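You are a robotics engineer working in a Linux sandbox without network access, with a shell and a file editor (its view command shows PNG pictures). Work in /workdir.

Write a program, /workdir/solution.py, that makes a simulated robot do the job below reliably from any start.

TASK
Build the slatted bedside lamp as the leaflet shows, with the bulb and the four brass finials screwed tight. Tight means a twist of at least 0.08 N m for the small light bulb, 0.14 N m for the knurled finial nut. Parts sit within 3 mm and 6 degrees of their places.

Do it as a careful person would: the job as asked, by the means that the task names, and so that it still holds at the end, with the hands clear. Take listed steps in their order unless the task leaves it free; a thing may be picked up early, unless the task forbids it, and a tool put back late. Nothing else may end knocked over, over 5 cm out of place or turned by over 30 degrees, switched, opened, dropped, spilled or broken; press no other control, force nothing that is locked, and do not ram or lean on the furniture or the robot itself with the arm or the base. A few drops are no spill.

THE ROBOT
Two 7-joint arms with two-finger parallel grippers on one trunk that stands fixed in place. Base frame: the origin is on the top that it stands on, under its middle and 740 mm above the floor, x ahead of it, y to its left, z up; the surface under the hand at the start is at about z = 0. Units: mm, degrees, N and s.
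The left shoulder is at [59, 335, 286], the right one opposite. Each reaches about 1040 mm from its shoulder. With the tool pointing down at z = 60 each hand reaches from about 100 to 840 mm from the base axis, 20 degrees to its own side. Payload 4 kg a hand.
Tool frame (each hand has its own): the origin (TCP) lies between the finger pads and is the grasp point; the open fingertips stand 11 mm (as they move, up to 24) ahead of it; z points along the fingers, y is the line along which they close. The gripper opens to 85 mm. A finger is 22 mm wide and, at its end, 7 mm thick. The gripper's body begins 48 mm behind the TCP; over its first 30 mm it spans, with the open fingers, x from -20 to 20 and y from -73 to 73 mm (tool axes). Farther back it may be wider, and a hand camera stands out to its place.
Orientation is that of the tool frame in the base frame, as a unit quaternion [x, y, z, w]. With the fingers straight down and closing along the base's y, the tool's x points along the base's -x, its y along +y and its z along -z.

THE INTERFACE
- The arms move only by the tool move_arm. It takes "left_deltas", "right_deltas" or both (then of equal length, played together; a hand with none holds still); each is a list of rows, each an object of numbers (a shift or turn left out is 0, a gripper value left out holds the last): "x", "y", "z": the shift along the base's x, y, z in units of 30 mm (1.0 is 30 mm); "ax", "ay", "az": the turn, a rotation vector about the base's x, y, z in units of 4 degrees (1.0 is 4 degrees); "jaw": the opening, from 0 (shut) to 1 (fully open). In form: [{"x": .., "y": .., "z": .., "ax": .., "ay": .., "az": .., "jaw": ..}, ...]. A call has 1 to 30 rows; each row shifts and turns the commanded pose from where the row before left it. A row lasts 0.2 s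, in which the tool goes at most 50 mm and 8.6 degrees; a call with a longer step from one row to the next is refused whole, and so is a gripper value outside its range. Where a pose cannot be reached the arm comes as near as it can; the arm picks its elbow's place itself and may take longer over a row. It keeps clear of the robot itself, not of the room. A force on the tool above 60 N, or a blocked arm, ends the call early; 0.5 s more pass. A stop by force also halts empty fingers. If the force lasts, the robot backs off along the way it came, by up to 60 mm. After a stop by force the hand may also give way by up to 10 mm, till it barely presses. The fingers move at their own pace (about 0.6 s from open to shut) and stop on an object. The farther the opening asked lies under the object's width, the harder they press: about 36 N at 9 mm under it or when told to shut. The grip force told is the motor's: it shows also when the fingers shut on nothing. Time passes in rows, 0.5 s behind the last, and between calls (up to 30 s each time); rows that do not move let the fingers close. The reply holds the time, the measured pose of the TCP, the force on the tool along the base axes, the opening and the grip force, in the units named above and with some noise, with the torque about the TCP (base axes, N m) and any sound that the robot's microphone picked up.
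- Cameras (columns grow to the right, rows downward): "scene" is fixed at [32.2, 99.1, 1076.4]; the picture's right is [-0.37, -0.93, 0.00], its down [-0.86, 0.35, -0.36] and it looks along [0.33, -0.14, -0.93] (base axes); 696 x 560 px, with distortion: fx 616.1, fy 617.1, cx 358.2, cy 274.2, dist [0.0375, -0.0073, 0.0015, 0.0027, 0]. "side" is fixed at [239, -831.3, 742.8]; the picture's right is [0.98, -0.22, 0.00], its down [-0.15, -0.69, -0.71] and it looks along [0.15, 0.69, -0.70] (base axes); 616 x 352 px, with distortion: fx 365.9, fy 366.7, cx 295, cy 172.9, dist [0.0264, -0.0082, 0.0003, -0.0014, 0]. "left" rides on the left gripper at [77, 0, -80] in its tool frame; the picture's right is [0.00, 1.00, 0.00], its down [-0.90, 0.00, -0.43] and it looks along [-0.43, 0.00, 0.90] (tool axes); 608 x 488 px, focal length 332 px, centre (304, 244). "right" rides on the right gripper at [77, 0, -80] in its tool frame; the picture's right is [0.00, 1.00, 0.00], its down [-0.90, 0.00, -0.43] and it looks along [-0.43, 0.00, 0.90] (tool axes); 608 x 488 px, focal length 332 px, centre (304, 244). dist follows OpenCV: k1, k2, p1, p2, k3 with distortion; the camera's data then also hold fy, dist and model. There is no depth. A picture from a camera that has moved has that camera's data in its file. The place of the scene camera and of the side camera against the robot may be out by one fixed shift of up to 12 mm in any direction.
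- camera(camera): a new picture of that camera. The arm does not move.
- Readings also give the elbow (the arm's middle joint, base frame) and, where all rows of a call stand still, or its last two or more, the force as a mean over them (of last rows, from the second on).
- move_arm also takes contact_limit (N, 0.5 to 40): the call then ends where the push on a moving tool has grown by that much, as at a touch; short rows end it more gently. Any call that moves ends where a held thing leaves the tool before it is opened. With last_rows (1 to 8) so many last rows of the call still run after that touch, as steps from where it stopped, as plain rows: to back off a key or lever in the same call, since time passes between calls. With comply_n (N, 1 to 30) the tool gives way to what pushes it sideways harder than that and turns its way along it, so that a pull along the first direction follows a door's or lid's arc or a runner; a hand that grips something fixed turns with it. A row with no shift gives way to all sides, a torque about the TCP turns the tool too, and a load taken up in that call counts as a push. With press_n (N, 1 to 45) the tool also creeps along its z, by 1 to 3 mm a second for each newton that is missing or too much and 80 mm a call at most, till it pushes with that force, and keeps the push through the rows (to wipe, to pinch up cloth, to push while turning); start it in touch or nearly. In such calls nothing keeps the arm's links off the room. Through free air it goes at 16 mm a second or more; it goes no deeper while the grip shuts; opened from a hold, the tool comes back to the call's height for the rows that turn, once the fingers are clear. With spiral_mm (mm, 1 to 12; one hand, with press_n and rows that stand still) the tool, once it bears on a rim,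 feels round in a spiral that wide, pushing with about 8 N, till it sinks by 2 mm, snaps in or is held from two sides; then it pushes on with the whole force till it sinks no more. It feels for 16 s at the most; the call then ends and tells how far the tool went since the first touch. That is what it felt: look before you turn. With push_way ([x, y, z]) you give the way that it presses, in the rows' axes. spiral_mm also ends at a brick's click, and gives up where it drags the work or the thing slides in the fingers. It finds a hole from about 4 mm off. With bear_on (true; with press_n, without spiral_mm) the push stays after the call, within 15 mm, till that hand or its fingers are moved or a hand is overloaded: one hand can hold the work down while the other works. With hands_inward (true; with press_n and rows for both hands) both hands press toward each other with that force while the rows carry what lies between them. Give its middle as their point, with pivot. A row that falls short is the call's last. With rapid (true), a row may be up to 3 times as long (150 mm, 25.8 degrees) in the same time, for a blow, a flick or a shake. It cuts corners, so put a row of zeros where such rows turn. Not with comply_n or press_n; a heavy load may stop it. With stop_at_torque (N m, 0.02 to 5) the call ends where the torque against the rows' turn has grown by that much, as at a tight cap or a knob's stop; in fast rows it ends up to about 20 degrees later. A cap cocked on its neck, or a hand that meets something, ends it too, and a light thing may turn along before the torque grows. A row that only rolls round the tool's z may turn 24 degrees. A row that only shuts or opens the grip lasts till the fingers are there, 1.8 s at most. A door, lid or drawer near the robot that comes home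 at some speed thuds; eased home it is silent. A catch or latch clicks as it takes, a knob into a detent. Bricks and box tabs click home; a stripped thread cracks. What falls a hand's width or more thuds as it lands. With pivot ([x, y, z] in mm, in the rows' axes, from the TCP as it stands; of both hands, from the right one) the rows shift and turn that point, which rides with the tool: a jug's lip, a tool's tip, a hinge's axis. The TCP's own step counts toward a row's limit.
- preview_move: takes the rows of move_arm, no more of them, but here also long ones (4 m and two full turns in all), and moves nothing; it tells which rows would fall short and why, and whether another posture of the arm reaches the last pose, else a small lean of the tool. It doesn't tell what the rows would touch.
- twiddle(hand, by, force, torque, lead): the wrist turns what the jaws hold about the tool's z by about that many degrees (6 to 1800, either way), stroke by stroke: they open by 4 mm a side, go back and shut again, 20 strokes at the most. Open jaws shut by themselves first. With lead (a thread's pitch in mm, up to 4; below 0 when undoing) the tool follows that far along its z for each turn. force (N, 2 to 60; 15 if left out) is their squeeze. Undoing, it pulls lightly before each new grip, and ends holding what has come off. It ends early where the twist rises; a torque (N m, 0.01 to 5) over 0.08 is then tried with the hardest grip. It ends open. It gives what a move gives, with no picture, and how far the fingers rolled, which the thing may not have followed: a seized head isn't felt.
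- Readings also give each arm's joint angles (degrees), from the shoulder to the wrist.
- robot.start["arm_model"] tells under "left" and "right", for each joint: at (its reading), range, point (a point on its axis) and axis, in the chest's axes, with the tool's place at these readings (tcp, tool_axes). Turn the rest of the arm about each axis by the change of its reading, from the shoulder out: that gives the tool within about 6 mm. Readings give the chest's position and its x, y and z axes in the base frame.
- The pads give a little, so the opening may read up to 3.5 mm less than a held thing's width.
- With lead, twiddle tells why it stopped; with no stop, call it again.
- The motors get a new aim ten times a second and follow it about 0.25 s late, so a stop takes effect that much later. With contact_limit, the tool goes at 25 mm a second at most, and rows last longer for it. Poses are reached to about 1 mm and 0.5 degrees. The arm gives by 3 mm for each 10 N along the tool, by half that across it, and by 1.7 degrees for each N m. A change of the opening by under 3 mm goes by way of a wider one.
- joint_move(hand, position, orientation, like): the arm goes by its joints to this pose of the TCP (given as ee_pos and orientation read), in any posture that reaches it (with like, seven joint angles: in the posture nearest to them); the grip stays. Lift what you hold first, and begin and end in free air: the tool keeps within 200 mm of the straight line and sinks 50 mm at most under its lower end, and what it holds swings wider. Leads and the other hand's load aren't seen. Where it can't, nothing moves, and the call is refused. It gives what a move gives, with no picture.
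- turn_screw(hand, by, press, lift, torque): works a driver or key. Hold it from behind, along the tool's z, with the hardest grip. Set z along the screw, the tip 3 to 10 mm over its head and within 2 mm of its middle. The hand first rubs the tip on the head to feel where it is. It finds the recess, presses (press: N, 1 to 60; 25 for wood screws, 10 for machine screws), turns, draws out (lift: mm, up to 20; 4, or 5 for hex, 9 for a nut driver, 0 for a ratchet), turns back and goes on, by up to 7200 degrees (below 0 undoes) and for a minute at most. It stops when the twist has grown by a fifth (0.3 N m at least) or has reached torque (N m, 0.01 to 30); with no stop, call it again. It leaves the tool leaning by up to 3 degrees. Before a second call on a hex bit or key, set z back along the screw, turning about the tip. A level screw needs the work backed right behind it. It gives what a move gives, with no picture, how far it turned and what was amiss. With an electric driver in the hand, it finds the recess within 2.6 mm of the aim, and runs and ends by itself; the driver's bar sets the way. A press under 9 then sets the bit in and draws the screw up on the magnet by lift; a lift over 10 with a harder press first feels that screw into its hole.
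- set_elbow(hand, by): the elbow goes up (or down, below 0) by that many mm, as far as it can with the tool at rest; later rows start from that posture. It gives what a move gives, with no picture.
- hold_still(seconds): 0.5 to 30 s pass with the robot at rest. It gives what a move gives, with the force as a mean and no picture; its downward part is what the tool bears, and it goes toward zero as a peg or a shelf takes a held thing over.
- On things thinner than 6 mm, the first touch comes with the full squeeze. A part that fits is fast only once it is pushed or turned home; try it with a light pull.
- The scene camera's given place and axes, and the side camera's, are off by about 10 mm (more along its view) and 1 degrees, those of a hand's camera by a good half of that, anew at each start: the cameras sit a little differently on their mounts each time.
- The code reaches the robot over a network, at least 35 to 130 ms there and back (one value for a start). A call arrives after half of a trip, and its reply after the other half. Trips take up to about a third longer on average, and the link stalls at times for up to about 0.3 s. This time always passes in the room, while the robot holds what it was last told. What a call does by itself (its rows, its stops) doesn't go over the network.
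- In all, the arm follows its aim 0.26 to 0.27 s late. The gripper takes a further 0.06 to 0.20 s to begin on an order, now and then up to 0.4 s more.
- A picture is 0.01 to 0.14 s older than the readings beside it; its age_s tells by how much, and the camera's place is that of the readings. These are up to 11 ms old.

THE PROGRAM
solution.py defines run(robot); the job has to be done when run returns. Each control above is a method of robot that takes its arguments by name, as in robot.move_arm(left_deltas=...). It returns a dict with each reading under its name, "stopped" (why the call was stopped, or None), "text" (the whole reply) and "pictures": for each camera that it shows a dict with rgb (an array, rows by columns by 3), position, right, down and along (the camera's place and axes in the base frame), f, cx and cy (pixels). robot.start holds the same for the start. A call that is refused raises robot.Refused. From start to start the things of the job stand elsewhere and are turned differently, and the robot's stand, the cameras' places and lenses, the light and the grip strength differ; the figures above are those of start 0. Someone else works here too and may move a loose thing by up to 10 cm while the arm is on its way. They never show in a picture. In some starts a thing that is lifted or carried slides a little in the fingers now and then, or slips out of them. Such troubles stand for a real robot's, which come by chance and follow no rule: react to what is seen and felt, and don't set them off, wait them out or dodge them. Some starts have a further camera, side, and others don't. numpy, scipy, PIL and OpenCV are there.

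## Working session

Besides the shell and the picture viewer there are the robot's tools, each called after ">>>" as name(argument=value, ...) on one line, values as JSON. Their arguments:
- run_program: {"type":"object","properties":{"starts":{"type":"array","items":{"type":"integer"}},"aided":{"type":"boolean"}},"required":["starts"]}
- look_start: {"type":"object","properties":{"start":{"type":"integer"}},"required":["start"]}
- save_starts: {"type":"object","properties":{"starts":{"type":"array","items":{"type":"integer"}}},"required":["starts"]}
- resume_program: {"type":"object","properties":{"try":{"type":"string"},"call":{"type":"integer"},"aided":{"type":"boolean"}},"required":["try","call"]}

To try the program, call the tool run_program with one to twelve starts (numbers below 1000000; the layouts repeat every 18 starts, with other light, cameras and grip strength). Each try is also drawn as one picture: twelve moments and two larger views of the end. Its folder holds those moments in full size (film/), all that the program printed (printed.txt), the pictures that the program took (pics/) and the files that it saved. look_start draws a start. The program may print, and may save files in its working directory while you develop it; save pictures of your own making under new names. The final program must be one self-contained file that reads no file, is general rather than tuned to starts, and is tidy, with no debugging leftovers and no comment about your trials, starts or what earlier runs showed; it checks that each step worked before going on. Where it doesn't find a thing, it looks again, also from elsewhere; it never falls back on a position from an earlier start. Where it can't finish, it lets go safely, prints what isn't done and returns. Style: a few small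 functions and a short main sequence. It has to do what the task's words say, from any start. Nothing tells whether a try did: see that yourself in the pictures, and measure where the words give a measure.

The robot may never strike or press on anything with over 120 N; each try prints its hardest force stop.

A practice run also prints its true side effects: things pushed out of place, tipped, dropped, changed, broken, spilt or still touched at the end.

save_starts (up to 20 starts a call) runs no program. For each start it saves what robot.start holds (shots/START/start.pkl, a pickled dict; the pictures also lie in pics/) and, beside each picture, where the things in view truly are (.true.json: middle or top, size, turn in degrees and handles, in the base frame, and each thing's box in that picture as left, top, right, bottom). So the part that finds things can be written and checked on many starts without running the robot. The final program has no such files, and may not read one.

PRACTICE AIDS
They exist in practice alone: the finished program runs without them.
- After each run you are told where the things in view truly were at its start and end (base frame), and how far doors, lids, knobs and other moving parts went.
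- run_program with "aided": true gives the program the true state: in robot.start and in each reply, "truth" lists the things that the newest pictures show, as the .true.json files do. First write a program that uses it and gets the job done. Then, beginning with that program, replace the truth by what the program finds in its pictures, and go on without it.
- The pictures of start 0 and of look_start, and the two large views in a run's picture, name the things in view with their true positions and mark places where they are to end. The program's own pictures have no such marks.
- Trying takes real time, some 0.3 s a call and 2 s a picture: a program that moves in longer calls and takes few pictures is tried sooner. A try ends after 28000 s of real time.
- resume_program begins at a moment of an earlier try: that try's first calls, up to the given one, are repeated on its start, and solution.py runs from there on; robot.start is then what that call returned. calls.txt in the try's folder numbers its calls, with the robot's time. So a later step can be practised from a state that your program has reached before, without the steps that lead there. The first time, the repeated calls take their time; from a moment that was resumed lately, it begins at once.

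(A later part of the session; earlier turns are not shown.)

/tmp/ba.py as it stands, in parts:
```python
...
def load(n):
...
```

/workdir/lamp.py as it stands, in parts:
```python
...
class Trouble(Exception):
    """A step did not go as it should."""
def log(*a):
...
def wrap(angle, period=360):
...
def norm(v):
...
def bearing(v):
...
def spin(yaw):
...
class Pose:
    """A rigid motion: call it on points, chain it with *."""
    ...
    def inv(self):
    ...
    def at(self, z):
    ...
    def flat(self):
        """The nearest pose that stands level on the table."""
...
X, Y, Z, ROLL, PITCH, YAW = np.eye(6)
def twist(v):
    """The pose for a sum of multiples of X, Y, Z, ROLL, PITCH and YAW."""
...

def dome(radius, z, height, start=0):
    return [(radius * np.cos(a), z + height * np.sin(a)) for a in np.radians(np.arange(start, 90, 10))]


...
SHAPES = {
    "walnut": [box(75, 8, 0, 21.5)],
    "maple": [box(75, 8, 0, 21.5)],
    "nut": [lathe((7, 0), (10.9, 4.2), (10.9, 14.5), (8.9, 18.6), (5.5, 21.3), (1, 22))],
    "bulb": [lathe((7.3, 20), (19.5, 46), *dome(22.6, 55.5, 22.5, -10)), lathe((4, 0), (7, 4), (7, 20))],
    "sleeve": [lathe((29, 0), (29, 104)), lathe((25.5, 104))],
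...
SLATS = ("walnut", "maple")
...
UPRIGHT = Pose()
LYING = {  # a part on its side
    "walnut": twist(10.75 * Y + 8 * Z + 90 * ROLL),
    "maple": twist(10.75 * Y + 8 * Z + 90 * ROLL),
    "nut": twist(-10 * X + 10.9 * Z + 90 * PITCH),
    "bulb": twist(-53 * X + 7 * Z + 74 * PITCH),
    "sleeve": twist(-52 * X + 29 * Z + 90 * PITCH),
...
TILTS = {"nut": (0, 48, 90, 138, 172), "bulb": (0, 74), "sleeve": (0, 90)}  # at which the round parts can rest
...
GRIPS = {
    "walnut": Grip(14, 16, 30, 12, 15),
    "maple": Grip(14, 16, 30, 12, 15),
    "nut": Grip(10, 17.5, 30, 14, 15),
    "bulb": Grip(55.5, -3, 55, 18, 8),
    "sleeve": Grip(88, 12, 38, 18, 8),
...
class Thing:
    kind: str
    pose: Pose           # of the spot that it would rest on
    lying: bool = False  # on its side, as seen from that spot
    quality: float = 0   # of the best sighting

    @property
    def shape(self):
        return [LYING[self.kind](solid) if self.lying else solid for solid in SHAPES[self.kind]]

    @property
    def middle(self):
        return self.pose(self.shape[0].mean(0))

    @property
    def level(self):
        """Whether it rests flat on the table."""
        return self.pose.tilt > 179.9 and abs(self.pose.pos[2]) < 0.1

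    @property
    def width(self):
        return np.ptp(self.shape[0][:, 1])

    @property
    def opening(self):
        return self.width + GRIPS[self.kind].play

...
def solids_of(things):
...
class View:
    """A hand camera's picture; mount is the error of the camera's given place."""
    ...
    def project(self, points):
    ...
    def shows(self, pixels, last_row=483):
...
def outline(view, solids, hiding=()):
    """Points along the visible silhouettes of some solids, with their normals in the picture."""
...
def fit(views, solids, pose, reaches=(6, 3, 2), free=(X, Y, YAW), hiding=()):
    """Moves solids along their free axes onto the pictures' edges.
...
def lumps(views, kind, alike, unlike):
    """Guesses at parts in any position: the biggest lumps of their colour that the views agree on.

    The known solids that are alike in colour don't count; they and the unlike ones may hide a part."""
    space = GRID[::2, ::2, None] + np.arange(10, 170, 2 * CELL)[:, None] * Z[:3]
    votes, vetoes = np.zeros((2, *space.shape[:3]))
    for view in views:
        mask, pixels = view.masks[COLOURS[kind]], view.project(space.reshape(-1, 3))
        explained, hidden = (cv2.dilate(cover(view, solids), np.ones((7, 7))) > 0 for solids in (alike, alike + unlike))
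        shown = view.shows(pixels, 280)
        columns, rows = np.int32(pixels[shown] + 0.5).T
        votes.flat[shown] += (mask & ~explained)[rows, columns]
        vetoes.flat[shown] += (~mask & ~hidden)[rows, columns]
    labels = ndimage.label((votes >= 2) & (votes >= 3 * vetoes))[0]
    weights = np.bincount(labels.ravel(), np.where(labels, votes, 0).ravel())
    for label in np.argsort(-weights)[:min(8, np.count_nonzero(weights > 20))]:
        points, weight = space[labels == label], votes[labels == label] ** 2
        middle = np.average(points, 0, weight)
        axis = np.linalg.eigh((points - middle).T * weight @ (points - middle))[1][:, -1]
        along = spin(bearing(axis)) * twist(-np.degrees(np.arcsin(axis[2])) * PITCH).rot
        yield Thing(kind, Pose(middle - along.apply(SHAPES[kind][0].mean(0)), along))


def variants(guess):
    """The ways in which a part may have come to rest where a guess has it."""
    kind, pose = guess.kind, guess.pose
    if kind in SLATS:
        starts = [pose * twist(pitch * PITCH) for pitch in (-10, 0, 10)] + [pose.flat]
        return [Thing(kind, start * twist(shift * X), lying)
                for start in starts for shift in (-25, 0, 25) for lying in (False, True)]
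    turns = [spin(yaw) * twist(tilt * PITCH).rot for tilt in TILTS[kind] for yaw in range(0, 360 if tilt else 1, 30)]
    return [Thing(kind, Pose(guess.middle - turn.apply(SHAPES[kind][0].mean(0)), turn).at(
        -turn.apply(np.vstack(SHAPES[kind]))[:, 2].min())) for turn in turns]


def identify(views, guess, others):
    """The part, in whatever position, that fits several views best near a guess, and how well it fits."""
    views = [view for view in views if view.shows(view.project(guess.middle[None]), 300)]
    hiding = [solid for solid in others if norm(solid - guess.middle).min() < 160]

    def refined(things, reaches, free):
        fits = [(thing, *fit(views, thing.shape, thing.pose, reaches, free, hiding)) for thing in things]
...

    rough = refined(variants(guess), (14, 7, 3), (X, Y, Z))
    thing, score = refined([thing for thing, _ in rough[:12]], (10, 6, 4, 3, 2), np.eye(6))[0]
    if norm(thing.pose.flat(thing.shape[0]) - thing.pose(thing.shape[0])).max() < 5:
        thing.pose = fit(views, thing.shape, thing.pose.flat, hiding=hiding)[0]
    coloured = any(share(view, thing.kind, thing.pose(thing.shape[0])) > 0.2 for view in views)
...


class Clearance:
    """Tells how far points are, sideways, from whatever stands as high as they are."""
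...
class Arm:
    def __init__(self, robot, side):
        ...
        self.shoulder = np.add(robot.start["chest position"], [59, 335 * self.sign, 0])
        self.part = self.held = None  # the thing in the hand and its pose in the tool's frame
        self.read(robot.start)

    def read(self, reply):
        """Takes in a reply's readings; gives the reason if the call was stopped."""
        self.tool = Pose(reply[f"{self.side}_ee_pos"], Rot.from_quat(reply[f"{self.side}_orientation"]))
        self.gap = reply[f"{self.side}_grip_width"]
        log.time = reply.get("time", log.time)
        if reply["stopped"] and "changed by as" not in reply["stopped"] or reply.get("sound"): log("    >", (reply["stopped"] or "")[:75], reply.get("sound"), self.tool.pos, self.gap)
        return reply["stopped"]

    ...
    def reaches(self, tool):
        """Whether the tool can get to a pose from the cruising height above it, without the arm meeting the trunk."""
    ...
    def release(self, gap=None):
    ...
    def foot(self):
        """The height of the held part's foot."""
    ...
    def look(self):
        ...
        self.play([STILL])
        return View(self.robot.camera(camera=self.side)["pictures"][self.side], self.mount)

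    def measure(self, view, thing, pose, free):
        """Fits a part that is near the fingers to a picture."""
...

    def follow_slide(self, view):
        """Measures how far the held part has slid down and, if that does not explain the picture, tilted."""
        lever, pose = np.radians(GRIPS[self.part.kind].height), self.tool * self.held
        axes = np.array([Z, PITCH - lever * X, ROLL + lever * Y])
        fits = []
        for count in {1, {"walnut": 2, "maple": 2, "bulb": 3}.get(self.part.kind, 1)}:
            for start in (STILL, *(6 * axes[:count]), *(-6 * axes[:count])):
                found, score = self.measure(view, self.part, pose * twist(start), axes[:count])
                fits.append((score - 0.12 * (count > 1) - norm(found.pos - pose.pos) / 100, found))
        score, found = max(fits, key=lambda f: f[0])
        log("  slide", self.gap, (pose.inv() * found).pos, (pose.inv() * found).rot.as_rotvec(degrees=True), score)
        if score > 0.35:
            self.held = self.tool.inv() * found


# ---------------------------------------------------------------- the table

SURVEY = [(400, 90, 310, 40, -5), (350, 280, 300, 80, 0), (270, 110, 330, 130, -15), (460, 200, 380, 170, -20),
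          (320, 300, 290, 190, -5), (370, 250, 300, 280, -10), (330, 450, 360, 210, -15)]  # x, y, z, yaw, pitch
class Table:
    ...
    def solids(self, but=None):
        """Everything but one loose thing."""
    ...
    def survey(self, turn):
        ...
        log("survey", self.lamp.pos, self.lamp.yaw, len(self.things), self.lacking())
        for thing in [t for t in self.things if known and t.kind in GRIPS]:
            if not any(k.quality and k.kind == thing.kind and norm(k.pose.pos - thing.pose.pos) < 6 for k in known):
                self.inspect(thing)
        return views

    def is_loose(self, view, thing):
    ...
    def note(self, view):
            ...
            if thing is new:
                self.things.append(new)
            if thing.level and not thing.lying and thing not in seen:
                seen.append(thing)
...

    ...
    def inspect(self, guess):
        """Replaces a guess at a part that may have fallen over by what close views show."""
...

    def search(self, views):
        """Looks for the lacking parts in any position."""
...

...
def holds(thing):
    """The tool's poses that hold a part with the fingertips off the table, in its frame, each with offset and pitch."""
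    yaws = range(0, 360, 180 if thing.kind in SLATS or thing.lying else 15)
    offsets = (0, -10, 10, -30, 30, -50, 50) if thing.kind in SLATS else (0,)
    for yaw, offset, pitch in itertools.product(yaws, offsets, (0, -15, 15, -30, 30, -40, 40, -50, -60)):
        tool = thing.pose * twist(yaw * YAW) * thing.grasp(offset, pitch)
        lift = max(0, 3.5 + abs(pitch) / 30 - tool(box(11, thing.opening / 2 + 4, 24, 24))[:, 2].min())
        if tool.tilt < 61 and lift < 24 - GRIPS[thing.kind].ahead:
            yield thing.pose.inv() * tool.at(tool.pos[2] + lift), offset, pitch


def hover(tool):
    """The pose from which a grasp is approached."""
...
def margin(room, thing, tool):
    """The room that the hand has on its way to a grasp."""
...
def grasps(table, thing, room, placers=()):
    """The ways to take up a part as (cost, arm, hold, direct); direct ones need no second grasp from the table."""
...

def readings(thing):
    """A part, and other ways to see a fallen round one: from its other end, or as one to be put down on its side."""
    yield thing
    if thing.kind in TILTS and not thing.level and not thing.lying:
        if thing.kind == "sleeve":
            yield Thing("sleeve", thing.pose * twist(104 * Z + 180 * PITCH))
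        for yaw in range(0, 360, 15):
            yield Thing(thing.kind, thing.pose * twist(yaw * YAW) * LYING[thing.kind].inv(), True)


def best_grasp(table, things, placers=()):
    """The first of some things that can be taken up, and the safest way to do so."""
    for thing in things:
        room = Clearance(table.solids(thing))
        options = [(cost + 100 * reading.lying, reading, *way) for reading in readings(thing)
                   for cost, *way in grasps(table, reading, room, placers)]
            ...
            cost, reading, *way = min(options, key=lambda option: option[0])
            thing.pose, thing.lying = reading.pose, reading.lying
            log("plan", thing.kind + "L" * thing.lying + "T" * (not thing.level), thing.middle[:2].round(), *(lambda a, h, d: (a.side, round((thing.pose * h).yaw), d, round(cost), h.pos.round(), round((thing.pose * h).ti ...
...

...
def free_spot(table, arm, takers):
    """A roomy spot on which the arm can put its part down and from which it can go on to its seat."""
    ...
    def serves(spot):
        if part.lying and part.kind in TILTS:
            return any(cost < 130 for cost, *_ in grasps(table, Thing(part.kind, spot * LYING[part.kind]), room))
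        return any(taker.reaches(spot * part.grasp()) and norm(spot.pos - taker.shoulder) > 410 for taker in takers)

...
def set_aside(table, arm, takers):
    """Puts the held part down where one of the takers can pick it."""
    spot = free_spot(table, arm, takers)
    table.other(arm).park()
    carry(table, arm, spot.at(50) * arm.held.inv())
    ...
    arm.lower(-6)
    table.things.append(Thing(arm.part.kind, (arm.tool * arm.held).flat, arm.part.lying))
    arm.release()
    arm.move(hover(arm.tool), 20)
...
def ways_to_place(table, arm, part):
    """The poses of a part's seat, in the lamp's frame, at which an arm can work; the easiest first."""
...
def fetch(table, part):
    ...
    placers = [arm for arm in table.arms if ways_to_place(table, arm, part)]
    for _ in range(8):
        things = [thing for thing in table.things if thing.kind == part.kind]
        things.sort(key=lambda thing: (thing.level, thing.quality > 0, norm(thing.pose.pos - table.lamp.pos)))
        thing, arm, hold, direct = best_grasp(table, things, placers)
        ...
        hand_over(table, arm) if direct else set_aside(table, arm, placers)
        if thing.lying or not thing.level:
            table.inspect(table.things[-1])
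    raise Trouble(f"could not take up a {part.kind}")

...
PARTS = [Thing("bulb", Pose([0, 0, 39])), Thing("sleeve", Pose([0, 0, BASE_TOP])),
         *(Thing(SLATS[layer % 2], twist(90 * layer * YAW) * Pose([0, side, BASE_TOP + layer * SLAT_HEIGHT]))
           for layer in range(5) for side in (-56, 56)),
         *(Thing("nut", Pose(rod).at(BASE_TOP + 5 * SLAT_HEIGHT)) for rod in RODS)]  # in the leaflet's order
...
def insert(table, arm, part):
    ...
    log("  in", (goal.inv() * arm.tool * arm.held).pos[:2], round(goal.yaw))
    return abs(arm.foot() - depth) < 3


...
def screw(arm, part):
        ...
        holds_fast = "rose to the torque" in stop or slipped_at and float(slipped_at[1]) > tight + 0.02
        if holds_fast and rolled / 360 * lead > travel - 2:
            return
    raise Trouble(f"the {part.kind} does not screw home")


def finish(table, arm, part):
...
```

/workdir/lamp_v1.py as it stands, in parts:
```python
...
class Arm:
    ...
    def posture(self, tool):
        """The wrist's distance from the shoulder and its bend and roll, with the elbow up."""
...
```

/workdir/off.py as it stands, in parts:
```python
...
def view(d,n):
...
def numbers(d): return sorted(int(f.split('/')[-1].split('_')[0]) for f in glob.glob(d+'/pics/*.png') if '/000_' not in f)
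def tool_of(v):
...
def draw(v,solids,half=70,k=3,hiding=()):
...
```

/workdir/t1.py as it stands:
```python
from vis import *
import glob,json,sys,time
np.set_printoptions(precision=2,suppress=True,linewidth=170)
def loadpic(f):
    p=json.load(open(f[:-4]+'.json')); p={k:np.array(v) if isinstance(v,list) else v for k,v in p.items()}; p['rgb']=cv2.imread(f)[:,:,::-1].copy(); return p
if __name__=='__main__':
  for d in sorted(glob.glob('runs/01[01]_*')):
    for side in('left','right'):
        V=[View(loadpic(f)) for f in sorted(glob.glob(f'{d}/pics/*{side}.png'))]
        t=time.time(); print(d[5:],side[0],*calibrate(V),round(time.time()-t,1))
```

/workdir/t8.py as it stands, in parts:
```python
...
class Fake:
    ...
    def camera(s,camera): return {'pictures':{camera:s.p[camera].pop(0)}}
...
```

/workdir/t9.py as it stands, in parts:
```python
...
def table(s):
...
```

```bash
cd /workdir && sed -E 's/ +/ /g' runs/032_start211/log.txt
```

```text
left [-0.07 0.08 0.09 0. 0. 0. ] [0. 0. 0. 0. 0. 0.] [-0.02 -0.86 -0.07 0.01 0.05 0.02] [-0.02 -0.86 -0.07 0.01 0.05 0.02]
left [-0.32 -0.65 0.3 -0.03 -0.32 0. ] [0. 0. 0. 0. 0. 0.] [ 0.24 -1.12 -0.01 -0. -0.02 0.03] [ 0.24 -1.11 -0.02 -0.01 -0.02 0.03]
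left [ 0.04 -0.08 0.11 0. 0. 0. ] [ 0.03 0. -0.1 0. 0. 0. ] [ 1.49 -1.12 0.03 -0.08 0.07 0.01] [ 1.56 -1.05 0.04 -0.08 0.06 0.01]
left [-0.15 0.45 -0.26 -0.11 0.23 0.1 ] [ 0.06 -0.02 0.13 0. 0. 0. ] [ 1.84 -0.58 0.51 -0.08 -0. -0.03] [ 1.78 -0.66 0.39 -0.08 0.01 -0.03]
left [ 0.26 0.25 0.02 0.01 -0.11 0. ] [-0.1 -0.02 -0.01 0. 0. 0. ] [ 1.68 -0.23 -0.1 -0.04 -0.07 0. ] [ 1.76 -0.22 0. -0.04 -0.07 0. ]
left [ 0.02 -0.1 0. 0. 0. 0. ] [0. 0. 0. 0. 0. 0.] [ 0.68 0.71 -0.24 -0.01 -0.07 -0.01] [ 0.68 0.71 -0.24 -0.01 -0.07 -0.01]
left [ 0.02 -0.09 0.11 0. 0. 0. ] [ 0.03 -0. -0.1 0. 0. 0. ] [ 1.91 0.23 0.31 -0.07 0.01 -0.02] [ 1.89 0.24 0.3 -0.07 -0. -0.02]
right [-0.46 -0.11 -0.34 -0.04 -0.11 -0. ] [ 0.01 -0. -0.1 0. 0. 0. ] [ 151.48 -537.51 62.28 0.3 -0.06 179.8 ] [ 151.48 -537.51 62.28 0.3 -0.06 179.8 ]
right [ 0.26 0.25 0. 0.01 -0.16 -0.16] [0. 0. 0. 0. 0. 0.] [ 151.89 -537.75 62.15 0.33 -0.09 179.83] [ 151.9 -537.74 62.24 0.34 -0.08 179.82]
right [ 0.06 0.08 0.02 -0.02 -0.01 0.15] [0. 0. 0. 0. 0. 0.] [ 151.79 -538.67 62.19 0.24 -0.08 179.99] [ 151.79 -538.67 62.18 0.25 -0.08 179.99]
right [-0.24 -0.46 -0.3 0.03 0.13 -0.24] [0. 0. 0. 0. 0. 0.] [ 151.13 -538.61 62.22 0.29 0. 179.85] [ 151.21 -538.6 62.2 0.28 -0. 179.84]
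right [ 0.18 -0.13 0.02 -0.12 -0.1 -0.12] [0. 0. 0. 0. 0. 0.] [ 150.97 -538.75 62.55 0.14 -0.03 179.87] [ 150.98 -538.76 62.54 0.15 -0.04 179.87]
right [-0. 0.1 0.1 0.01 -0.01 -0.09] [0. 0. 0. 0. 0. 0.] [ 150.43 -538.06 62.53 0.05 -0.03 179.88] [ 150.46 -537.97 62.63 0.04 -0.04 179.88]
right [ 0.01 -0.14 0.11 0. 0. 0. ] [0. 0. 0. 0. 0. 0.] [ 150.85 -538.98 62.35 0.16 -0.13 179.94] [ 150.85 -538.98 62.35 0.16 -0.13 179.94]
```

```bash
cd /workdir && cat > t33.py <<'E'
from off import *
d='runs/030_start210'
cams=[l.split() for l in open(d+'/calls.txt') if 'camera' in l]
N=numbers(d)
sel=[n for c,n in zip(cams,N) if 2215<float(c[1])<2290]
ims=[]
for n in sel:
    v=view(d,n); p=np.array([[360,-116,11.]]); dist=norm(v.camera.pos-p[0]); u=v.project(p)[0]
    if abs(u[0]-304)<60 and dist<340:
        print(n,dist,u); im=cv2.resize(v.rgb.clip(0,255).astype(np.uint8)[int(u[1])-60:int(u[1])+60,int(u[0])-60:int(u[0])+60,::-1],None,fx=3,fy=3,interpolation=cv2.INTER_CUBIC); ims.append(im)
ims=ims[:6]
cv2.imwrite('v/a31.png',np.vstack([np.hstack(ims[:3]),np.hstack(ims[3:6])]))
E
python t33.py
```

```text
1095 286.49853884290144 [298.2  184.41]
1100 283.89490891787614 [297.86 184.08]
1105 206.79025059080203 [301.13 212.25]
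1111 285.94555675310073 [307.22 180.98]
1116 285.261371255458 [305.18 187.49]
1121 289.18229593409967 [303.29 189.19]
```

View /workdir/v/a31.png

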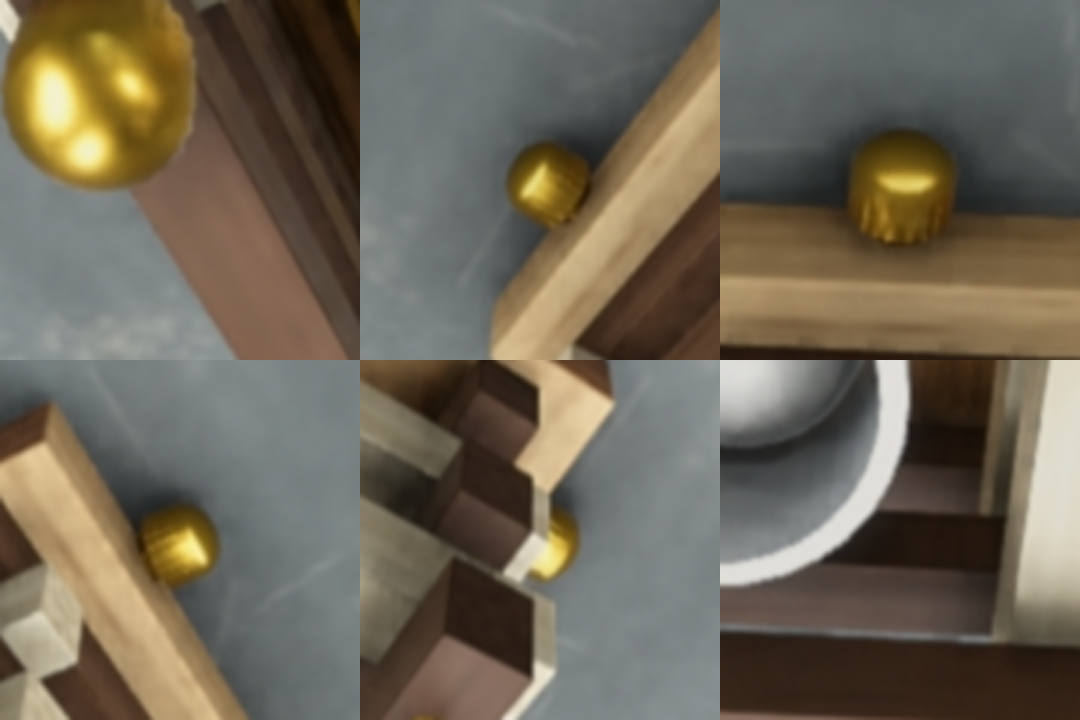

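```bash
cd /workdir && cat > t34.py <<'E'
from off import *
d='runs/030_start210'
V=[view(d,n) for n in (1095,1100,1105,1111,1116,1121)]
L=Pose([265.3,-141.6,0],spin(87.08))
built=PARTS[:15]
others=[L(s) for s in SHAPES['base']+solids_of(built)]
g=Thing('nut',Pose([357,-114,0]))
t,s=identify(V,g,others); print(t.middle,180-t.pose.tilt,s)
hid=[solid for solid in others if norm(solid - g.middle).min() < 160]; print(len(hid),len(others))
p=Pose([350,-116,11],spin(-3)*twist(88*PITCH).rot)
p2,s=fit(V,SHAPES['nut'],p,(6,4,3,2),np.eye(6),hid); print(p2([0,0,11]),180-p2.tilt,s)
for v in V: print(len(outline(v,[p2(SHAPES['nut'][0])],hid)[0]), fit([v],SHAPES['nut'],p2,(3,2),(X,Y),hid)[1])
cv2.imwrite('v/a32.png',np.vstack([np.hstack([draw(v,[q(SHAPES['nut'][0])],35,3,hid) for v in V]) for q in (t.pose,p,p2)]))
E
python t34.py
```

```text
[ 355.58 -114.99   10.78] 72.5882018390565 0.6650246305418719
18 22
[ 359.11 -116.1    10.42] 92.33271833119457 0.7254901960784313
0 0
60 0.9333333333333333
60 0.7666666666666667
60 0.8166666666666667
24 0.6956521739130435
0 0
```

View /workdir/v/a32.png

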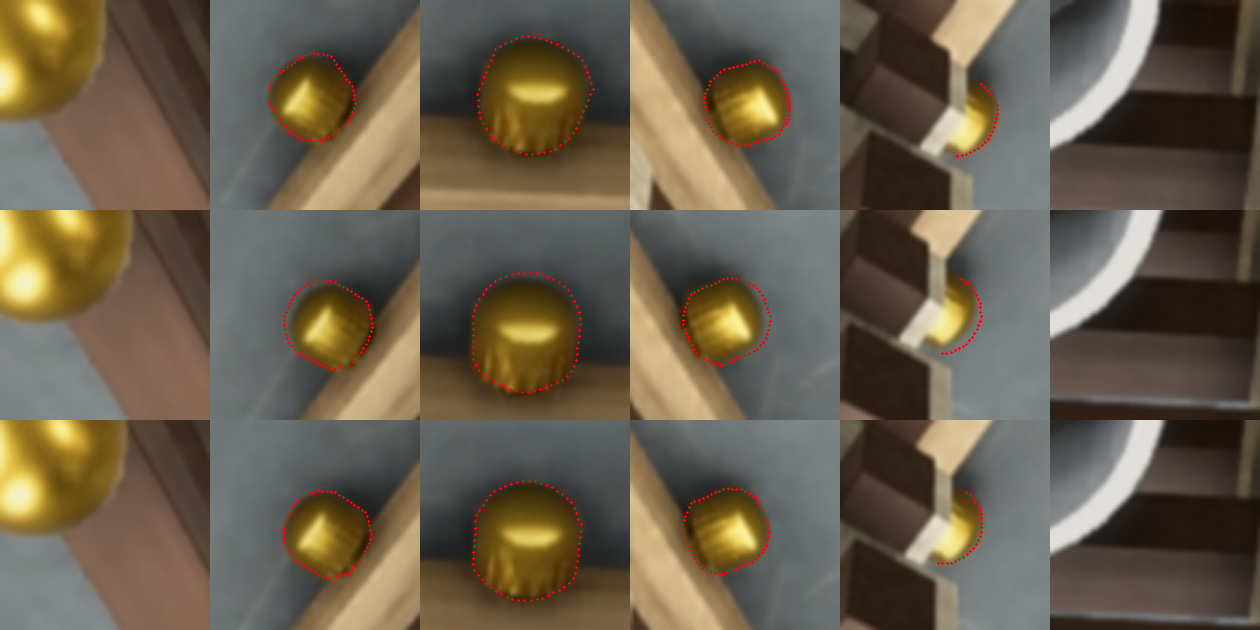

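```bash
cd /workdir && cat > t35.py <<'E'
from off import *
import pickle
sets=[]
for d in ('runs/030_start210','runs/030_start202'):
    # replay the order of looks from the log
    N=numbers(d); i=0; L=None; nb=0
    lines=open(d+'/log.txt').read().splitlines()
    tools={n:tool_of(view(d,n)) for n in N}
    num=lambda s:[float(x) for x in re.findall(r'-?\d+\.?\d*',s)]
    for l in lines:
        if l.startswith('  lamp'): x,y,yaw,_=num(l); L=(x,y,yaw)
        if l.startswith('  check 1'): nb+=1
        if l.startswith('  inspect nut'):
            g=np.array(num(l)[:3]); k=int(num(l)[3])
            def aims(n):
                t=tools[n]; q=t.inv()(g); return norm(q[:2])<14 and 12<t.tilt<18
            while not all(aims(n) for n in N[i:i+k]): i+=1
            sets.append((d,N[i:i+k],g,L,nb,l)); i+=k
print(len(sets)); pickle.dump(sets,open('v/nutsets.pkl','wb'))
E
python t35.py
cat > t36.py <<'E'
from off import *
import pickle,sys,time
S=pickle.load(open('v/nutsets.pkl','rb'))
def ident(views, guess, others, R1, R2, top=12):
    views = [view for view in views if view.shows(view.project(guess.middle[None]), 300)]
    hiding = [solid for solid in others if norm(solid - guess.middle).min() < 160]
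    def refined(things, reaches, free):
        fits = [(thing, *fit(views, thing.shape, thing.pose, reaches, free, hiding)) for thing in things]
        found = [(Thing(thing.kind, pose, thing.lying), score) for thing, pose, score in fits]
        found = [(thing, score * (np.vstack(solids_of([thing]))[:, 2].min() > -4)) for thing, score in found]
        return sorted(found, key=lambda pair: -pair[1])
    rough = refined(variants(guess), R1, (X, Y, Z))
    return refined([thing for thing, _ in rough[:top]], R2, np.eye(6))[0]
part=int(sys.argv[1])
for d,ns,g,L,nb,l in S[part::2]:
    V=[view(d,n) for n in ns]; Lp=Pose([L[0],L[1],0],spin(L[2])); others=[Lp(s) for s in SHAPES['base']+solids_of(PARTS[:nb])]
    G=Thing('nut',Pose(g-SHAPES['nut'][0].mean(0))); o=[]
    for R1,R2 in (((14,7,3),(10,6,4,3,2)),((7,4,3),(4,3,3,2,2)),((5,4,3),(3,3,2,2))):
        t0=time.time(); t,s=ident(V,G,others,R1,R2); a=t.pose.rot.apply([0,0,1])
        o.append('%s %3.0f %4.0f %.2f'%(t.middle.round(),180-t.pose.tilt,bearing(a),s))
    print(d[-3:],g,len(ns),' | '.join(o),'%.0fs'%(time.time()-t0),flush=True)
E
cat par.sh; (python t36.py 0 > v/o0.txt & python t36.py 1 > v/o1.txt; wait); cat v/o0.txt v/o1.txt | sort | sed -E 's/ +/ /g; s/\.( |\])/\1/g'
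```

```text
30
#!/bin/bash
# runs a script on several arguments, two at a time
s=$1; shift; i=0; rm -f v/o_*.txt
for a in "$@"; do i=$((i+1)); OMP_NUM_THREADS=1 OPENBLAS_NUM_THREADS=1 timeout 270 python $s "$a" > v/o_$(printf %02d $i).txt 2>&1 & [ $((i%2)) = 0 ] && wait; done; wait; cat v/o_*.txt | cut -c1-230 | tail -60
202 [ 538 -357 11] 5 [ 539 -357 10] 91 91 0.83 | [ 539 -357 10] 89 90 0.86 | [ 539 -357 10] 90 90 0.86 2s
202 [ 539 -356 11] 5 [ 540 -356 11] 92 91 0.88 | [ 540 -356 11] 92 91 0.90 | [ 540 -356 11] 91 91 0.88 1s
202 [ 539 -357 11] 5 [ 541 -358 10] 89 90 0.91 | [ 541 -358 11] 87 90 0.91 | [ 541 -358 10] 90 91 0.89 2s
202 [ 539 -358 11] 5 [ 540 -358 11] 88 91 0.84 | [ 541 -358 11] 89 91 0.85 | [ 541 -358 11] 88 90 0.85 2s
202 [ 540 -355 11] 5 [ 542 -355 11] 88 90 0.87 | [ 542 -355 11] 91 90 0.88 | [ 542 -355 11] 90 89 0.89 1s
202 [ 540 -358 11] 5 [ 539 -358 10] 92 91 0.89 | [ 539 -358 10] 89 90 0.89 | [ 539 -358 11] 86 90 0.88 1s
202 [ 542 -355 11] 5 [ 542 -355 10] 92 91 0.86 | [ 542 -355 10] 91 91 0.85 | [ 542 -355 10] 89 91 0.85 1s
202 [ 542 -358 11] 5 [ 543 -358 11] 88 89 0.91 | [ 544 -358 11] 90 89 0.90 | [ 543 -358 11] 88 89 0.90 2s
202 [ 542 -360 13] 5 [ 543 -363 9] 135 -86 0.63 | [ 543 -363 9] 136 -85 0.63 | [ 543 -363 9] 137 -87 0.62 1s
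202 [ 542 -450 13] 5 [ 541 -450 13] 1 62 0.94 | [ 541 -450 13] 2 35 0.94 | [ 541 -450 13] 2 49 0.94 2s
202 [ 543 -356 11] 5 [ 542 -356 11] 89 89 0.87 | [ 542 -356 11] 87 90 0.88 | [ 542 -356 11] 88 90 0.88 1s
202 [ 544 -362 13] 5 [ 543 -358 10] 89 89 0.90 | [ 543 -358 10] 90 90 0.86 | [ 543 -358 10] 91 89 0.89 1s
202 [ 682 -318 13] 2 [ 681 -320 13] 45 -92 0.75 | [ 681 -314 11] 89 99 0.92 | [ 681 -314 11] 92 98 0.90 1s
202 [391 89 11] 6 [391 90 10] 91 -1 0.83 | [391 90 10] 94 -0 0.84 | [391 90 10] 94 -0 0.82 3s
202 [405 98 13] 6 [403 96 11] 67 -114 0.73 | [405 102 11] 87 68 0.86 | [405 102 11] 88 68 0.87 2s
202 [509 3 11] 4 [510 1 11] 17 40 0.50 | [510 2 10] 93 90 0.88 | [510 2 10] 92 89 0.90 2s
202 [510 -1 13] 4 [507 -1 11] 91 -169 0.65 | [507 -1 11] 89 -169 0.66 | [507 -1 11] 91 -170 0.65 2s
202 [511 32 11] 5 [512 33 11] 94 90 0.86 | [512 33 11] 91 89 0.88 | [512 33 11] 91 89 0.88 2s
202 [537 12 13] 4 [539 13 11] 85 7 0.85 | [539 13 11] 84 8 0.83 | [539 13 11] 85 8 0.84 1s
210 [ 356 -120 7] 6 [ 355 -120 18] 162 -150 0.50 | [ 355 -116 9] 110 175 0.77 | [ 355 -116 10] 97 175 0.75 3s
210 [ 356 -124 11] 6 [ 356 -119 17] 128 -2 0.47 | [ 357 -121 16] 67 155 0.44 | [ 358 -125 15] 58 -97 0.44 3s
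210 [ 357 -114 13] 6 [ 356 -119 17] 127 -4 0.44 | [ 355 -116 9] 107 174 0.81 | [ 355 -116 10] 96 178 0.76 4s
210 [ 357 -116 13] 6 [ 357 -119 25] 13 -36 0.45 | [ 355 -115 9] 112 170 0.82 | [ 355 -116 9] 112 173 0.83 3s
210 [ 357 -119 13] 6 [ 355 -116 10] 97 173 0.68 | [ 355 -116 9] 110 176 0.82 | [ 355 -116 9] 109 176 0.80 4s
210 [ 357 -119 13] 6 [ 355 -123 19] 111 -104 0.48 | [ 356 -115 9] 111 170 0.82 | [ 355 -116 9] 111 178 0.78 4s
210 [ 357 -119 13] 6 [ 357 -119 18] 127 -5 0.46 | [ 356 -116 10] 106 174 0.82 | [ 356 -116 10] 109 -180 0.81 4s
210 [ 358 -113 13] 6 [ 355 -114 9] 106 174 0.84 | [ 355 -114 10] 106 176 0.81 | [ 361 -114 10] 94 -8 0.81 3s
210 [ 358 -116 15] 6 [ 355 -123 19] 112 -104 0.51 | [ 355 -115 9] 111 173 0.83 | [ 355 -116 9] 109 175 0.83 4s
210 [ 358 -118 13] 6 [ 357 -119 18] 129 -4 0.45 | [ 355 -116 9] 110 178 0.83 | [ 355 -116 10] 95 177 0.79 3s
210 [ 358 -119 13] 6 [ 355 -123 20] 107 -101 0.43 | [ 355 -116 9] 108 174 0.86 | [ 355 -116 9] 108 178 0.84 4s
```

```bash
cd /workdir && cp lamp.py lamp_v4b.py && cat > edit4.py <<'E'
s=open('lamp.py').read()
def rep(a,b,n=1):
    global s
    assert s.count(a)==n,(a,s.count(a))
    s=s.replace(a,b)
rep('''def dome(radius''','''def centre(solid):
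    return (solid.min(0) + solid.max(0)) / 2


def dome(radius''')
rep('''    pose: Pose           # of the spot that it would rest on
    lying: bool = False  # on its side, as seen from that spot
    quality: float = 0   # of the best sighting

    @property
    def shape(self):
        return [LYING[self.kind](solid) if self.lying else solid for solid in SHAPES[self.kind]]

    @property
    def middle(self):
        return self.pose(self.shape[0].mean(0))
''','''    pose: Pose               # of the spot that it would rest on
    posture: Pose = UPRIGHT  # its own pose as seen from that spot
    doubtful: bool = False   # whether it may have fallen over
    quality: float = 0       # of the best sighting

    @property
    def lying(self):
        return self.posture is not UPRIGHT

    @property
    def shape(self):
        return [self.posture(solid) for solid in SHAPES[self.kind]]

    @property
    def middle(self):
        return self.pose(centre(self.shape[0]))
''')
rep('along.apply(SHAPES[kind][0].mean(0))','along.apply(centre(SHAPES[kind][0]))')
rep('turn.apply(SHAPES[kind][0].mean(0))','turn.apply(centre(SHAPES[kind][0]))')
rep('''        return [Thing(kind, start * twist(shift * X), lying)
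                for start in starts for shift in (-25, 0, 25) for lying in (False, True)]''','''        return [Thing(kind, start * twist(shift * X), posture)
                for start in starts for shift in (-25, 0, 25) for posture in (UPRIGHT, LYING[kind])]''')
rep('Thing(thing.kind, pose, thing.lying), score)','Thing(thing.kind, pose, thing.posture), score)')
rep('''    rough = refined(variants(guess), (14, 7, 3), (X, Y, Z))
    thing, score = refined([thing for thing, _ in rough[:12]], (10, 6, 4, 3, 2), np.eye(6))[0]
''','''    coarse, fine = ((7, 4, 3), (4, 3, 3, 2, 2)) if guess.kind == "nut" else ((14, 7, 3), (10, 6, 4, 3, 2))
    rough = refined(variants(guess), coarse, (X, Y, Z))
    thing, score = refined([thing for thing, _ in rough[:12]], fine, np.eye(6))[0]
    if thing.kind in TILTS:
        turn = spin(bearing(thing.pose.rot.apply(Z[:3]))) * twist((180 - thing.pose.tilt) * PITCH).rot
        thing.pose = Pose(thing.pose.pos, turn)
''')
rep('''    if norm(thing.pose.flat(thing.shape[0]) - thing.pose(thing.shape[0])).max() < 5:
''','''    if norm(thing.pose.flat(thing.shape[0]) - thing.pose(thing.shape[0])).max() < 5:
''')
# reading offset
rep('''        self.part = self.held = None  # the thing in the hand and its pose in the tool's frame
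        self.read(robot.start)
''','''        self.part = self.held = None  # the thing in the hand and its pose in the tool's frame
        self.lens_places, self.offset = [], np.zeros(3)  # the offset makes the readings agree with the camera
        self.read(robot.start)

    @property
    def tool(self):
        return Pose(self.reading.pos + self.offset, self.reading.rot)
''')
rep('self.tool = Pose(reply[f"{self.side}_ee_pos"]','self.reading = Pose(reply[f"{self.side}_ee_pos"]')
rep('''        return View(self.robot.camera(camera=self.side)["pictures"][self.side], self.mount)
''','''        view = View(self.robot.camera(camera=self.side)["pictures"][self.side], self.mount)
        self.lens_places.append(self.reading.inv()(view.given.pos))
        self.offset = view.given.pos - self.reading(np.mean(self.lens_places[:len(SURVEY)], 0))
        return view
''')
rep('''            self.part = self.held = None
            raise Trouble("a part slipped''','''            self.release()
            raise Trouble("a part slipped''')
a=s.index('    def follow_slide'); b=s.index('# ---------------------------------------------------------------- the table')
s=s[:a]+'''    def follow_slide(self, view):
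        """Measures how far the held part has slid down and, if that does not explain the picture, tilted."""
        pose, tilt, fits = self.tool * self.held, PITCH - np.radians(GRIPS[self.part.kind].height) * X, []
        for free in [(Z,), (Z, tilt)] if self.part.kind in SLATS else [(Z,)]:
            for slide in range(-4, 17, 4):
                found, score = self.measure(view, self.part, pose * twist(-slide * Z), free)
                fits.append((score - 0.12 * (len(free) - 1) - norm(found.pos - pose.pos) / 100, found))
        score, found = max(fits, key=lambda f: f[0])
        log("  slide", self.gap, (pose.inv() * found).pos, (pose.inv() * found).rot.as_rotvec(degrees=True)[1], score, self.offset)
        if score > 0.35:
            self.held = self.tool.inv() * found


'''+s[b:]
rep('''        for thing in [t for t in self.things if known and t.kind in GRIPS]:
            if not any(k.quality and k.kind == thing.kind and norm(k.pose.pos - thing.pose.pos) < 6 for k in known):
                self.inspect(thing)
        return views
''','''        for thing in self.things:
            twins = (k for k in known if k.kind == thing.kind and norm(k.pose.pos - thing.pose.pos) < 6)
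            thing.doubtful = bool(known) and thing.kind in GRIPS and not any(k.quality and not k.doubtful for k in twins)
        self.confirm()
        return views
''')
rep('''                self.things.append(new)
''','''                new.doubtful = new.kind == "nut"
                self.things.append(new)
''')
rep('''    def search(self, views):''','''    def confirm(self):
        for thing in [thing for thing in self.things if thing.doubtful]:
            self.inspect(thing)

    def search(self, views):''')
rep('''    offsets = (0, -10, 10, -30, 30, -50, 50) if thing.kind in SLATS else (0,)
''','''    offsets = (0, -10, 10, -30, 30, -50, 50) if thing.kind in SLATS else (0, -4, 4, -8, 8) if thing.lying else (0,)
''')
rep('''3.5 + abs(pitch) / 30 -''','''3.5 + abs(pitch) / 60 -''')
rep('''        if tool.tilt < 61 and lift < 24 - GRIPS[thing.kind].ahead:''','''        if tool.tilt < 61 and lift * np.cos(np.radians(tool.tilt)) < 23 - GRIPS[thing.kind].ahead:''')
a=s.index('def readings(thing)'); b=s.index('def best_grasp')
s=s[:a]+'''def readings(thing):
    """Ways to see a part, each with a cost: a fallen round one may be stood up, laid on its side or just moved."""
    yield 0, thing
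    if thing.kind in TILTS and not thing.level and not thing.lying:
        if thing.kind == "sleeve":
            yield 0, Thing("sleeve", thing.pose * twist(104 * Z + 180 * PITCH))
        for yaw in range(0, 360, 15):
            spot = Pose(thing.middle, spin(yaw)).at(0)
            yield 100, Thing(thing.kind, thing.pose * twist(yaw * YAW) * LYING[thing.kind].inv(), LYING[thing.kind])
            if thing.kind == "nut" and yaw < 180:
                yield 200, Thing("nut", spot, spot.inv() * thing.pose)


'''+s[b:]
rep('''[(cost + 100 * reading.lying, reading, *way) for reading in readings(thing)''','''[(cost + extra, reading, *way) for extra, reading in readings(thing)''')
rep('thing.pose, thing.lying = reading.pose, reading.lying','thing.pose, thing.posture = reading.pose, reading.posture')
rep('''        if part.lying and part.kind in TILTS:
            return any(cost < 130 for cost, *_ in grasps(table, Thing(part.kind, spot * LYING[part.kind]), room))
''','''        if part.kind in TILTS and part.posture is LYING[part.kind]:
            return all(any(grasps(table, Thing(part.kind, spot * twist(yaw * YAW) * part.posture), room)) for yaw in (-10, 10))
''')
rep('''    table.things.append(Thing(arm.part.kind, (arm.tool * arm.held).flat, arm.part.lying))
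''','''    part = arm.part
    table.things.append(Thing(part.kind, (arm.tool * arm.held).flat, part.posture, part.lying or not part.level))
''')
rep('''    for _ in range(8):
        things =''','''    for _ in range(8):
        table.confirm()
        things =''')
rep('''        if thing.lying or not thing.level:
            table.inspect(table.things[-1])
''','')
rep('''    return abs(arm.foot() - depth) < 3
''','''    return abs(arm.foot() - depth) < 3 and norm(((arm.tool * arm.held).pos - goal.pos)[:2]) < 5
''')
rep('''        if holds_fast and rolled / 360 * lead > travel - 2:
            return
''','''        if holds_fast and rolled / 360 * lead > travel - 2:
            return
        if arm.gap < part.width - 4.5:
            break
''')
open('lamp.py','w').write(s)
E
python edit4.py && python -c "import lamp" && grep -n "flat" lamp.py | head -20; cat t9.py | head -40; grep -h "^  lamp" runs/028*/log.txt runs/030*/log.txt | awk '{print $NF}' | sort -n | awk '{a[NR]=$1} END{print NR, a[1],a[2],a[3],a[5],a[10],a[20],a[int(NR/2)]}'; grep -h searched runs/028*/log.txt runs/030*/log.txt
```

```text
65:    def flat(self):
173:        """Whether it rests flat on the table."""
465:        votes.flat[shown] += (mask & ~explained)[rows, columns]
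466:        vetoes.flat[shown] += (~mask & ~hidden)[rows, columns]
481:        starts = [pose * twist(pitch * PITCH) for pitch in (-10, 0, 10)] + [pose.flat]
506:    if norm(thing.pose.flat(thing.shape[0]) - thing.pose(thing.shape[0])).max() < 5:
507:        thing.pose = fit(views, thing.shape, thing.pose.flat, hiding=hiding)[0]
999:    table.things.append(Thing(part.kind, (arm.tool * arm.held).flat, part.posture, part.lying or not part.level))
# planning test on all 18 layouts from the truth
import lamp, pickle, time, sys
from lamp import *
from truth import truth
np.set_printoptions(precision=1,suppress=True,linewidth=200)
K={'walnut slat':'walnut','maple slat':'maple','small light bulb':'bulb','frosted sleeve':'sleeve','knurled finial nut':'nut'}
class Fake:
    start=pickle.load(open('shots/0/start.pkl','rb'))
def table(s):
    T=Table(Fake); T.fixed=[Thing('leaflet',Pose([800,0,0])),Thing('robot',Pose())]
    for t in truth(s):
        p=Pose([*t['centre'][:2],0],spin(t['yaw']))
        if t['name']=='lamp base': T.lamp=p
        elif t['name'] in K: T.things.append(Thing(K[t['name']],p,False,1))
        elif 'block' in t['name'] or 'stand' in t['name']: T.things.append(Thing('block',p,False,1))
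    return T
if __name__=='__main__':
  for s in range(18):
    T=table(s)
    t0=time.time(); room=Clearance(solids_of(T.fixed)+T.lamp_solids(PARTS)); out=[]
    for th in T.things:
        if th.kind in GRIPS and norm(th.pose.pos-T.lamp.pos)<200 and not any(grasps(T,th,room)): out.append(f'HEM {th.kind}{th.pose.pos[:2]}')
    last=[]
    lamp.log=lambda *a:last.append(a); lamp.log.time=0
    for part in PARTS:
        pl=[a for a in T.arms if ways_to_place(T,a,part)]
        if not pl: out.append('NOPLACER')
        things=sorted((t for t in T.things if t.kind==part.kind),key=lambda t:norm(t.pose.pos-T.lamp.pos))
        if things:
            try:
                th,arm,tool,direct=best_grasp(T,things,pl); T.things.remove(th); a=last[-1]
                if not direct or a[-1]<9 or th is not things[0]: out.append(f"{len(T.built)}:{th.kind[0]}{a[3][0]}{a[2]}{'D' if direct else ''}{'' if th is things[0] else '*'} t{a[-2]} m{a[-1]:.0f}")
            except Trouble: out.append(f'!! {part.kind} {[t.pose.pos[:2] for t in things]}')
        T.built.append(part)
    print(s,round(time.time()-t0),' | '.join(out),flush=True)
457 0.49 0.49 0.58 0.58 0.6 0.61 0.73
```

```bash
cd /workdir && python - <<'E'
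s=open('lamp.py').read()
a='''    part = arm.part
    table.things.append(Thing(part.kind, (arm.tool * arm.held).flat, part.posture, part.lying or not part.level))
'''
b='''    doubtful = part.doubtful or part.lying or not part.level
    table.things.append(Thing(part.kind, (arm.tool * arm.held).flat, part.posture, doubtful))
'''
assert a in s
s=s.replace(a,b).replace('''    spot = free_spot(table, arm, takers)
''','''    part, spot = arm.part, free_spot(table, arm, takers)
''')
open('lamp.py','w').write(s)
E
sed -i 's/,p,False,1)/,p,quality=1)/g' t9.py
cat > t37.py <<'E'
from t9 import *
last=[]
lamp.log=lambda *a:last.append(a); lamp.log.time=0
rng=np.random.default_rng(int(sys.argv[1]))
def rest(x,y,yaw,tilt):
    turn=spin(yaw)*twist(tilt*PITCH).rot
    return Thing('nut',Pose(np.array([x,y,0])-turn.apply([0,0,11]),turn).at(-turn.apply(SHAPES['nut'][0])[:,2].min()))
for k in range(14):
    s=int(rng.integers(18)); T=table(s); T.things=[t for t in T.things if t.kind=='block']; T.built=PARTS[:14]
    near=k%2==0
    p=T.lamp(spin(90*rng.integers(4)).apply([93,rng.uniform(-80,80),0])) if near else np.array([rng.uniform(150,720),rng.uniform(-600,500),0])
    if not near and norm(p-T.lamp.pos)<130: continue
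    tilt=rng.choice([48,90,90,90,138,172]); th=rest(*p[:2],rng.uniform(0,360),tilt); T.things.append(th)
    pl=[a for a in T.arms if ways_to_place(T,a,PARTS[14])]; out=[]; t0=time.time()
    for step in range(6):
        try:
            th,arm,hold,direct=best_grasp(T,[th],pl); a=last[-1]; out.append(f'{a[1]} {a[3][0]} c{a[6]} t{a[-2]} m{a[-1]:.0f}')
            if direct: break
            T.things.remove(th); arm.part=th; arm.held=hold.inv(); arm.reading=th.pose*hold
            spot=free_spot(T,arm,pl); true=spot*th.posture; ax=true.rot.apply([0,0,1]); tl=180-true.tilt
            th=Thing('nut',spot) if tl<5 else rest(*spot.pos[:2],bearing(ax)+rng.uniform(-5,5),tl); T.things.append(th); arm.part=None
        except Trouble as e: out.append('!! '+str(e)[:20]); break
    print(s,'N' if near else ' ',p[:2].round(),tilt,' | '.join(out),'%.0fs'%(time.time()-t0),flush=True)
E
./par.sh t37.py 1 2
```

```text
8 N [308.  43.] 48 nutL l c343 t15 m6 | nutT r c110 t13 m29 | nut l c7 t0 m37 7s
2   [391. 310.] 90 nutT r c122 t40 m62 | nut l c8 t0 m221 3s
7 N [ 373. -193.] 48 !! no suitable part is  3s
14   [ 599. -266.] 90 nutT r c119 t40 m117 | nut r c9 t0 m189 3s
17 N [ 451. -300.] 172 nutL r c343 t15 m6 | nutLT r c218 t46 m29 | nutT r c119 t40 m41 | nut r c9 t0 m69 8s
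3   [427. 479.] 138 nutLT l c198 t21 m179 | nutT l c118 t40 m240 | nut l c8 t0 m278 6s
17 N [ 302. -375.] 90 nutL r c309 t15 m9 | nutT r c118 t40 m54 | nut r c8 t0 m26 5s
5   [505. 254.] 48 nutT l c99 t20 m73 | nut l c9 t0 m131 4s
13 N [247.  -4.] 138 nutL r c325 t15 m7 | nutLT l c198 t18 m29 | nutT l c117 t40 m29 | nut l c8 t0 m37 10s
9   [636.  52.] 138 nutLT l c202 t29 m132 | nutT l c120 t40 m135 | nut l c9 t0 m154 6s
4 N [320.   5.] 90 !! no suitable part is  3s
9   [539. 266.] 138 nutLT l c199 t21 m242 | nutT l c119 t40 m243 | nut l c9 t0 m203 7s
6 N [ 274. -163.] 90 nutL l c346 t15 m6 | nutL r c168 t0 m23 | nutT r c118 t40 m26 | nut r c8 t0 m97 10s
15   [ 306. -592.] 172 nutLT r c210 t42 m273 | nutT r c118 t40 m89 | nut r c8 t0 m214 6s
15 N [378.   8.] 90 nutL r c345 t15 m6 | nutT l c128 t30 m26 | nut l c8 t0 m37 6s
14   [ 565. -393.] 172 nutLT r c212 t42 m173 | nutT r c119 t40 m168 | nut r c9 t0 m255 6s
0 N [ 391. -164.] 90 nutL r c344 t15 m6 | nutL r c168 t0 m34 | nutT r c119 t40 m40 | nut r c8 t0 m69 10s
3   [701. 151.] 90 nutT l c121 t40 m69 | nut l c9 t0 m189 2s
0 N [ 273. -199.] 90 !! no suitable part is  2s
9   [ 592. -250.] 172 nutLT r c211 t42 m28 | nutT r c119 t40 m86 | nut r c9 t0 m128 7s
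16 N [ 268. -211.] 48 nutL l c326 t15 m7 | nutT l c99 t20 m32 | nut r c7 t0 m31 6s
9   [634. 109.] 138 nutLT l c200 t18 m135 | nutT l c130 t30 m149 | nut l c9 t0 m179 6s
14 N [482.  84.] 90 !! no suitable part is  3s
7   [500. 312.] 90 nutT l c119 t40 m155 | nut l c8 t0 m247 3s
8 N [376.  43.] 90 nutL r c345 t15 m6 | nutT l c118 t40 m63 | nut l c8 t0 m29 7s
9   [550. -98.] 48 nutT r c100 t20 m123 | nut r c9 t0 m118 5s
5 N [271. -13.] 138 !! no suitable part is  3s
17   [ 587. -152.] 90 nutT l c133 t60 m106 | nut r c9 t0 m87 4s
```

```bash
cd /workdir && cat > t38.py <<'E'
from t9 import *
def rest(x,y,yaw,tilt):
    turn=spin(yaw)*twist(tilt*PITCH).rot
    return Thing('nut',Pose(np.array([x,y,0])-turn.apply([0,0,11]),turn).at(-turn.apply(SHAPES['nut'][0])[:,2].min()))
for s,x,y in ((7,373,-193),(4,320,5),(0,273,-199),(14,482,84),(5,271,-13)):
    T=table(s); T.things=[t for t in T.things if t.kind=='block']; T.built=PARTS[:14]; th=rest(x,y,20,90); room=Clearance(T.solids())
    res=[]
    for extra,r in readings(th):
        if extra<200: continue
        for hold,off,pitch in holds(r):
            tool=r.pose*hold; res.append((round(float(margin(room,r,tool)),1),off,pitch,round(wrap(tool.yaw-T.lamp.yaw)),[a.side[0] for a in T.arms if a.reaches(tool) and a.reaches(hover(tool))]))
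    print(s,T.lamp.pos,T.lamp.inv()([x,y,0]),[t.pose.pos for t in T.things],sorted(res,reverse=True)[:7])
E
python t38.py
```

```text
7 [339. -97.   0.] [93.4 40.6  0. ] [] [(2.9, 8, -40, 4, []), (2.9, 8, -50, 4, []), (2.9, 8, -60, 4, []), (2.9, 8, -60, -11, []), (2.9, -8, 40, -176, ['r']), (2.9, -8, 30, -176, ['r']), (2.9, -8, 15, -176, ['r'])]
4 [351. -92.   0.] [-93.2 -41.    0. ] [] [(5.7, 8, -60, -174, []), (2.9, 8, -40, 171, []), (2.9, 8, -40, -174, []), (2.9, 8, -50, 171, []), (2.9, 8, -50, -174, []), (2.9, 8, -60, 171, []), (2.9, -8, 40, 6, ['l'])]
0 [ 299. -106.    0.] [ 93.4 -24.4   0. ] [] [(5.7, 8, -40, 1, []), (5.7, 8, -50, 1, []), (5.7, 8, -60, 1, []), (5.7, -8, 40, -179, []), (5.7, -8, 30, -179, []), (5.7, -8, 15, -179, []), (2.9, 8, -40, 16, [])]
14 [382.  40.   0.] [-92.9 -57.5   0. ] [] [(5.7, 8, -60, -172, []), (2.9, 8, -40, 173, []), (2.9, 8, -40, -172, []), (2.9, 8, -50, 173, []), (2.9, 8, -50, -172, []), (2.9, 8, -60, 173, []), (2.9, -8, 40, 8, [])]
5 [366. -18.   0.] [-18.2 -93.4   0. ] [] [(2.9, -8, 15, 97, ['l', 'r']), (2.9, -8, 15, 82, ['l', 'r']), (0.0, 8, 40, 172, []), (0.0, 8, 40, 157, ['l']), (0.0, 8, 40, 142, ['l']), (0.0, 8, 40, 127, []), (0.0, 8, 40, 112, [])]
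```

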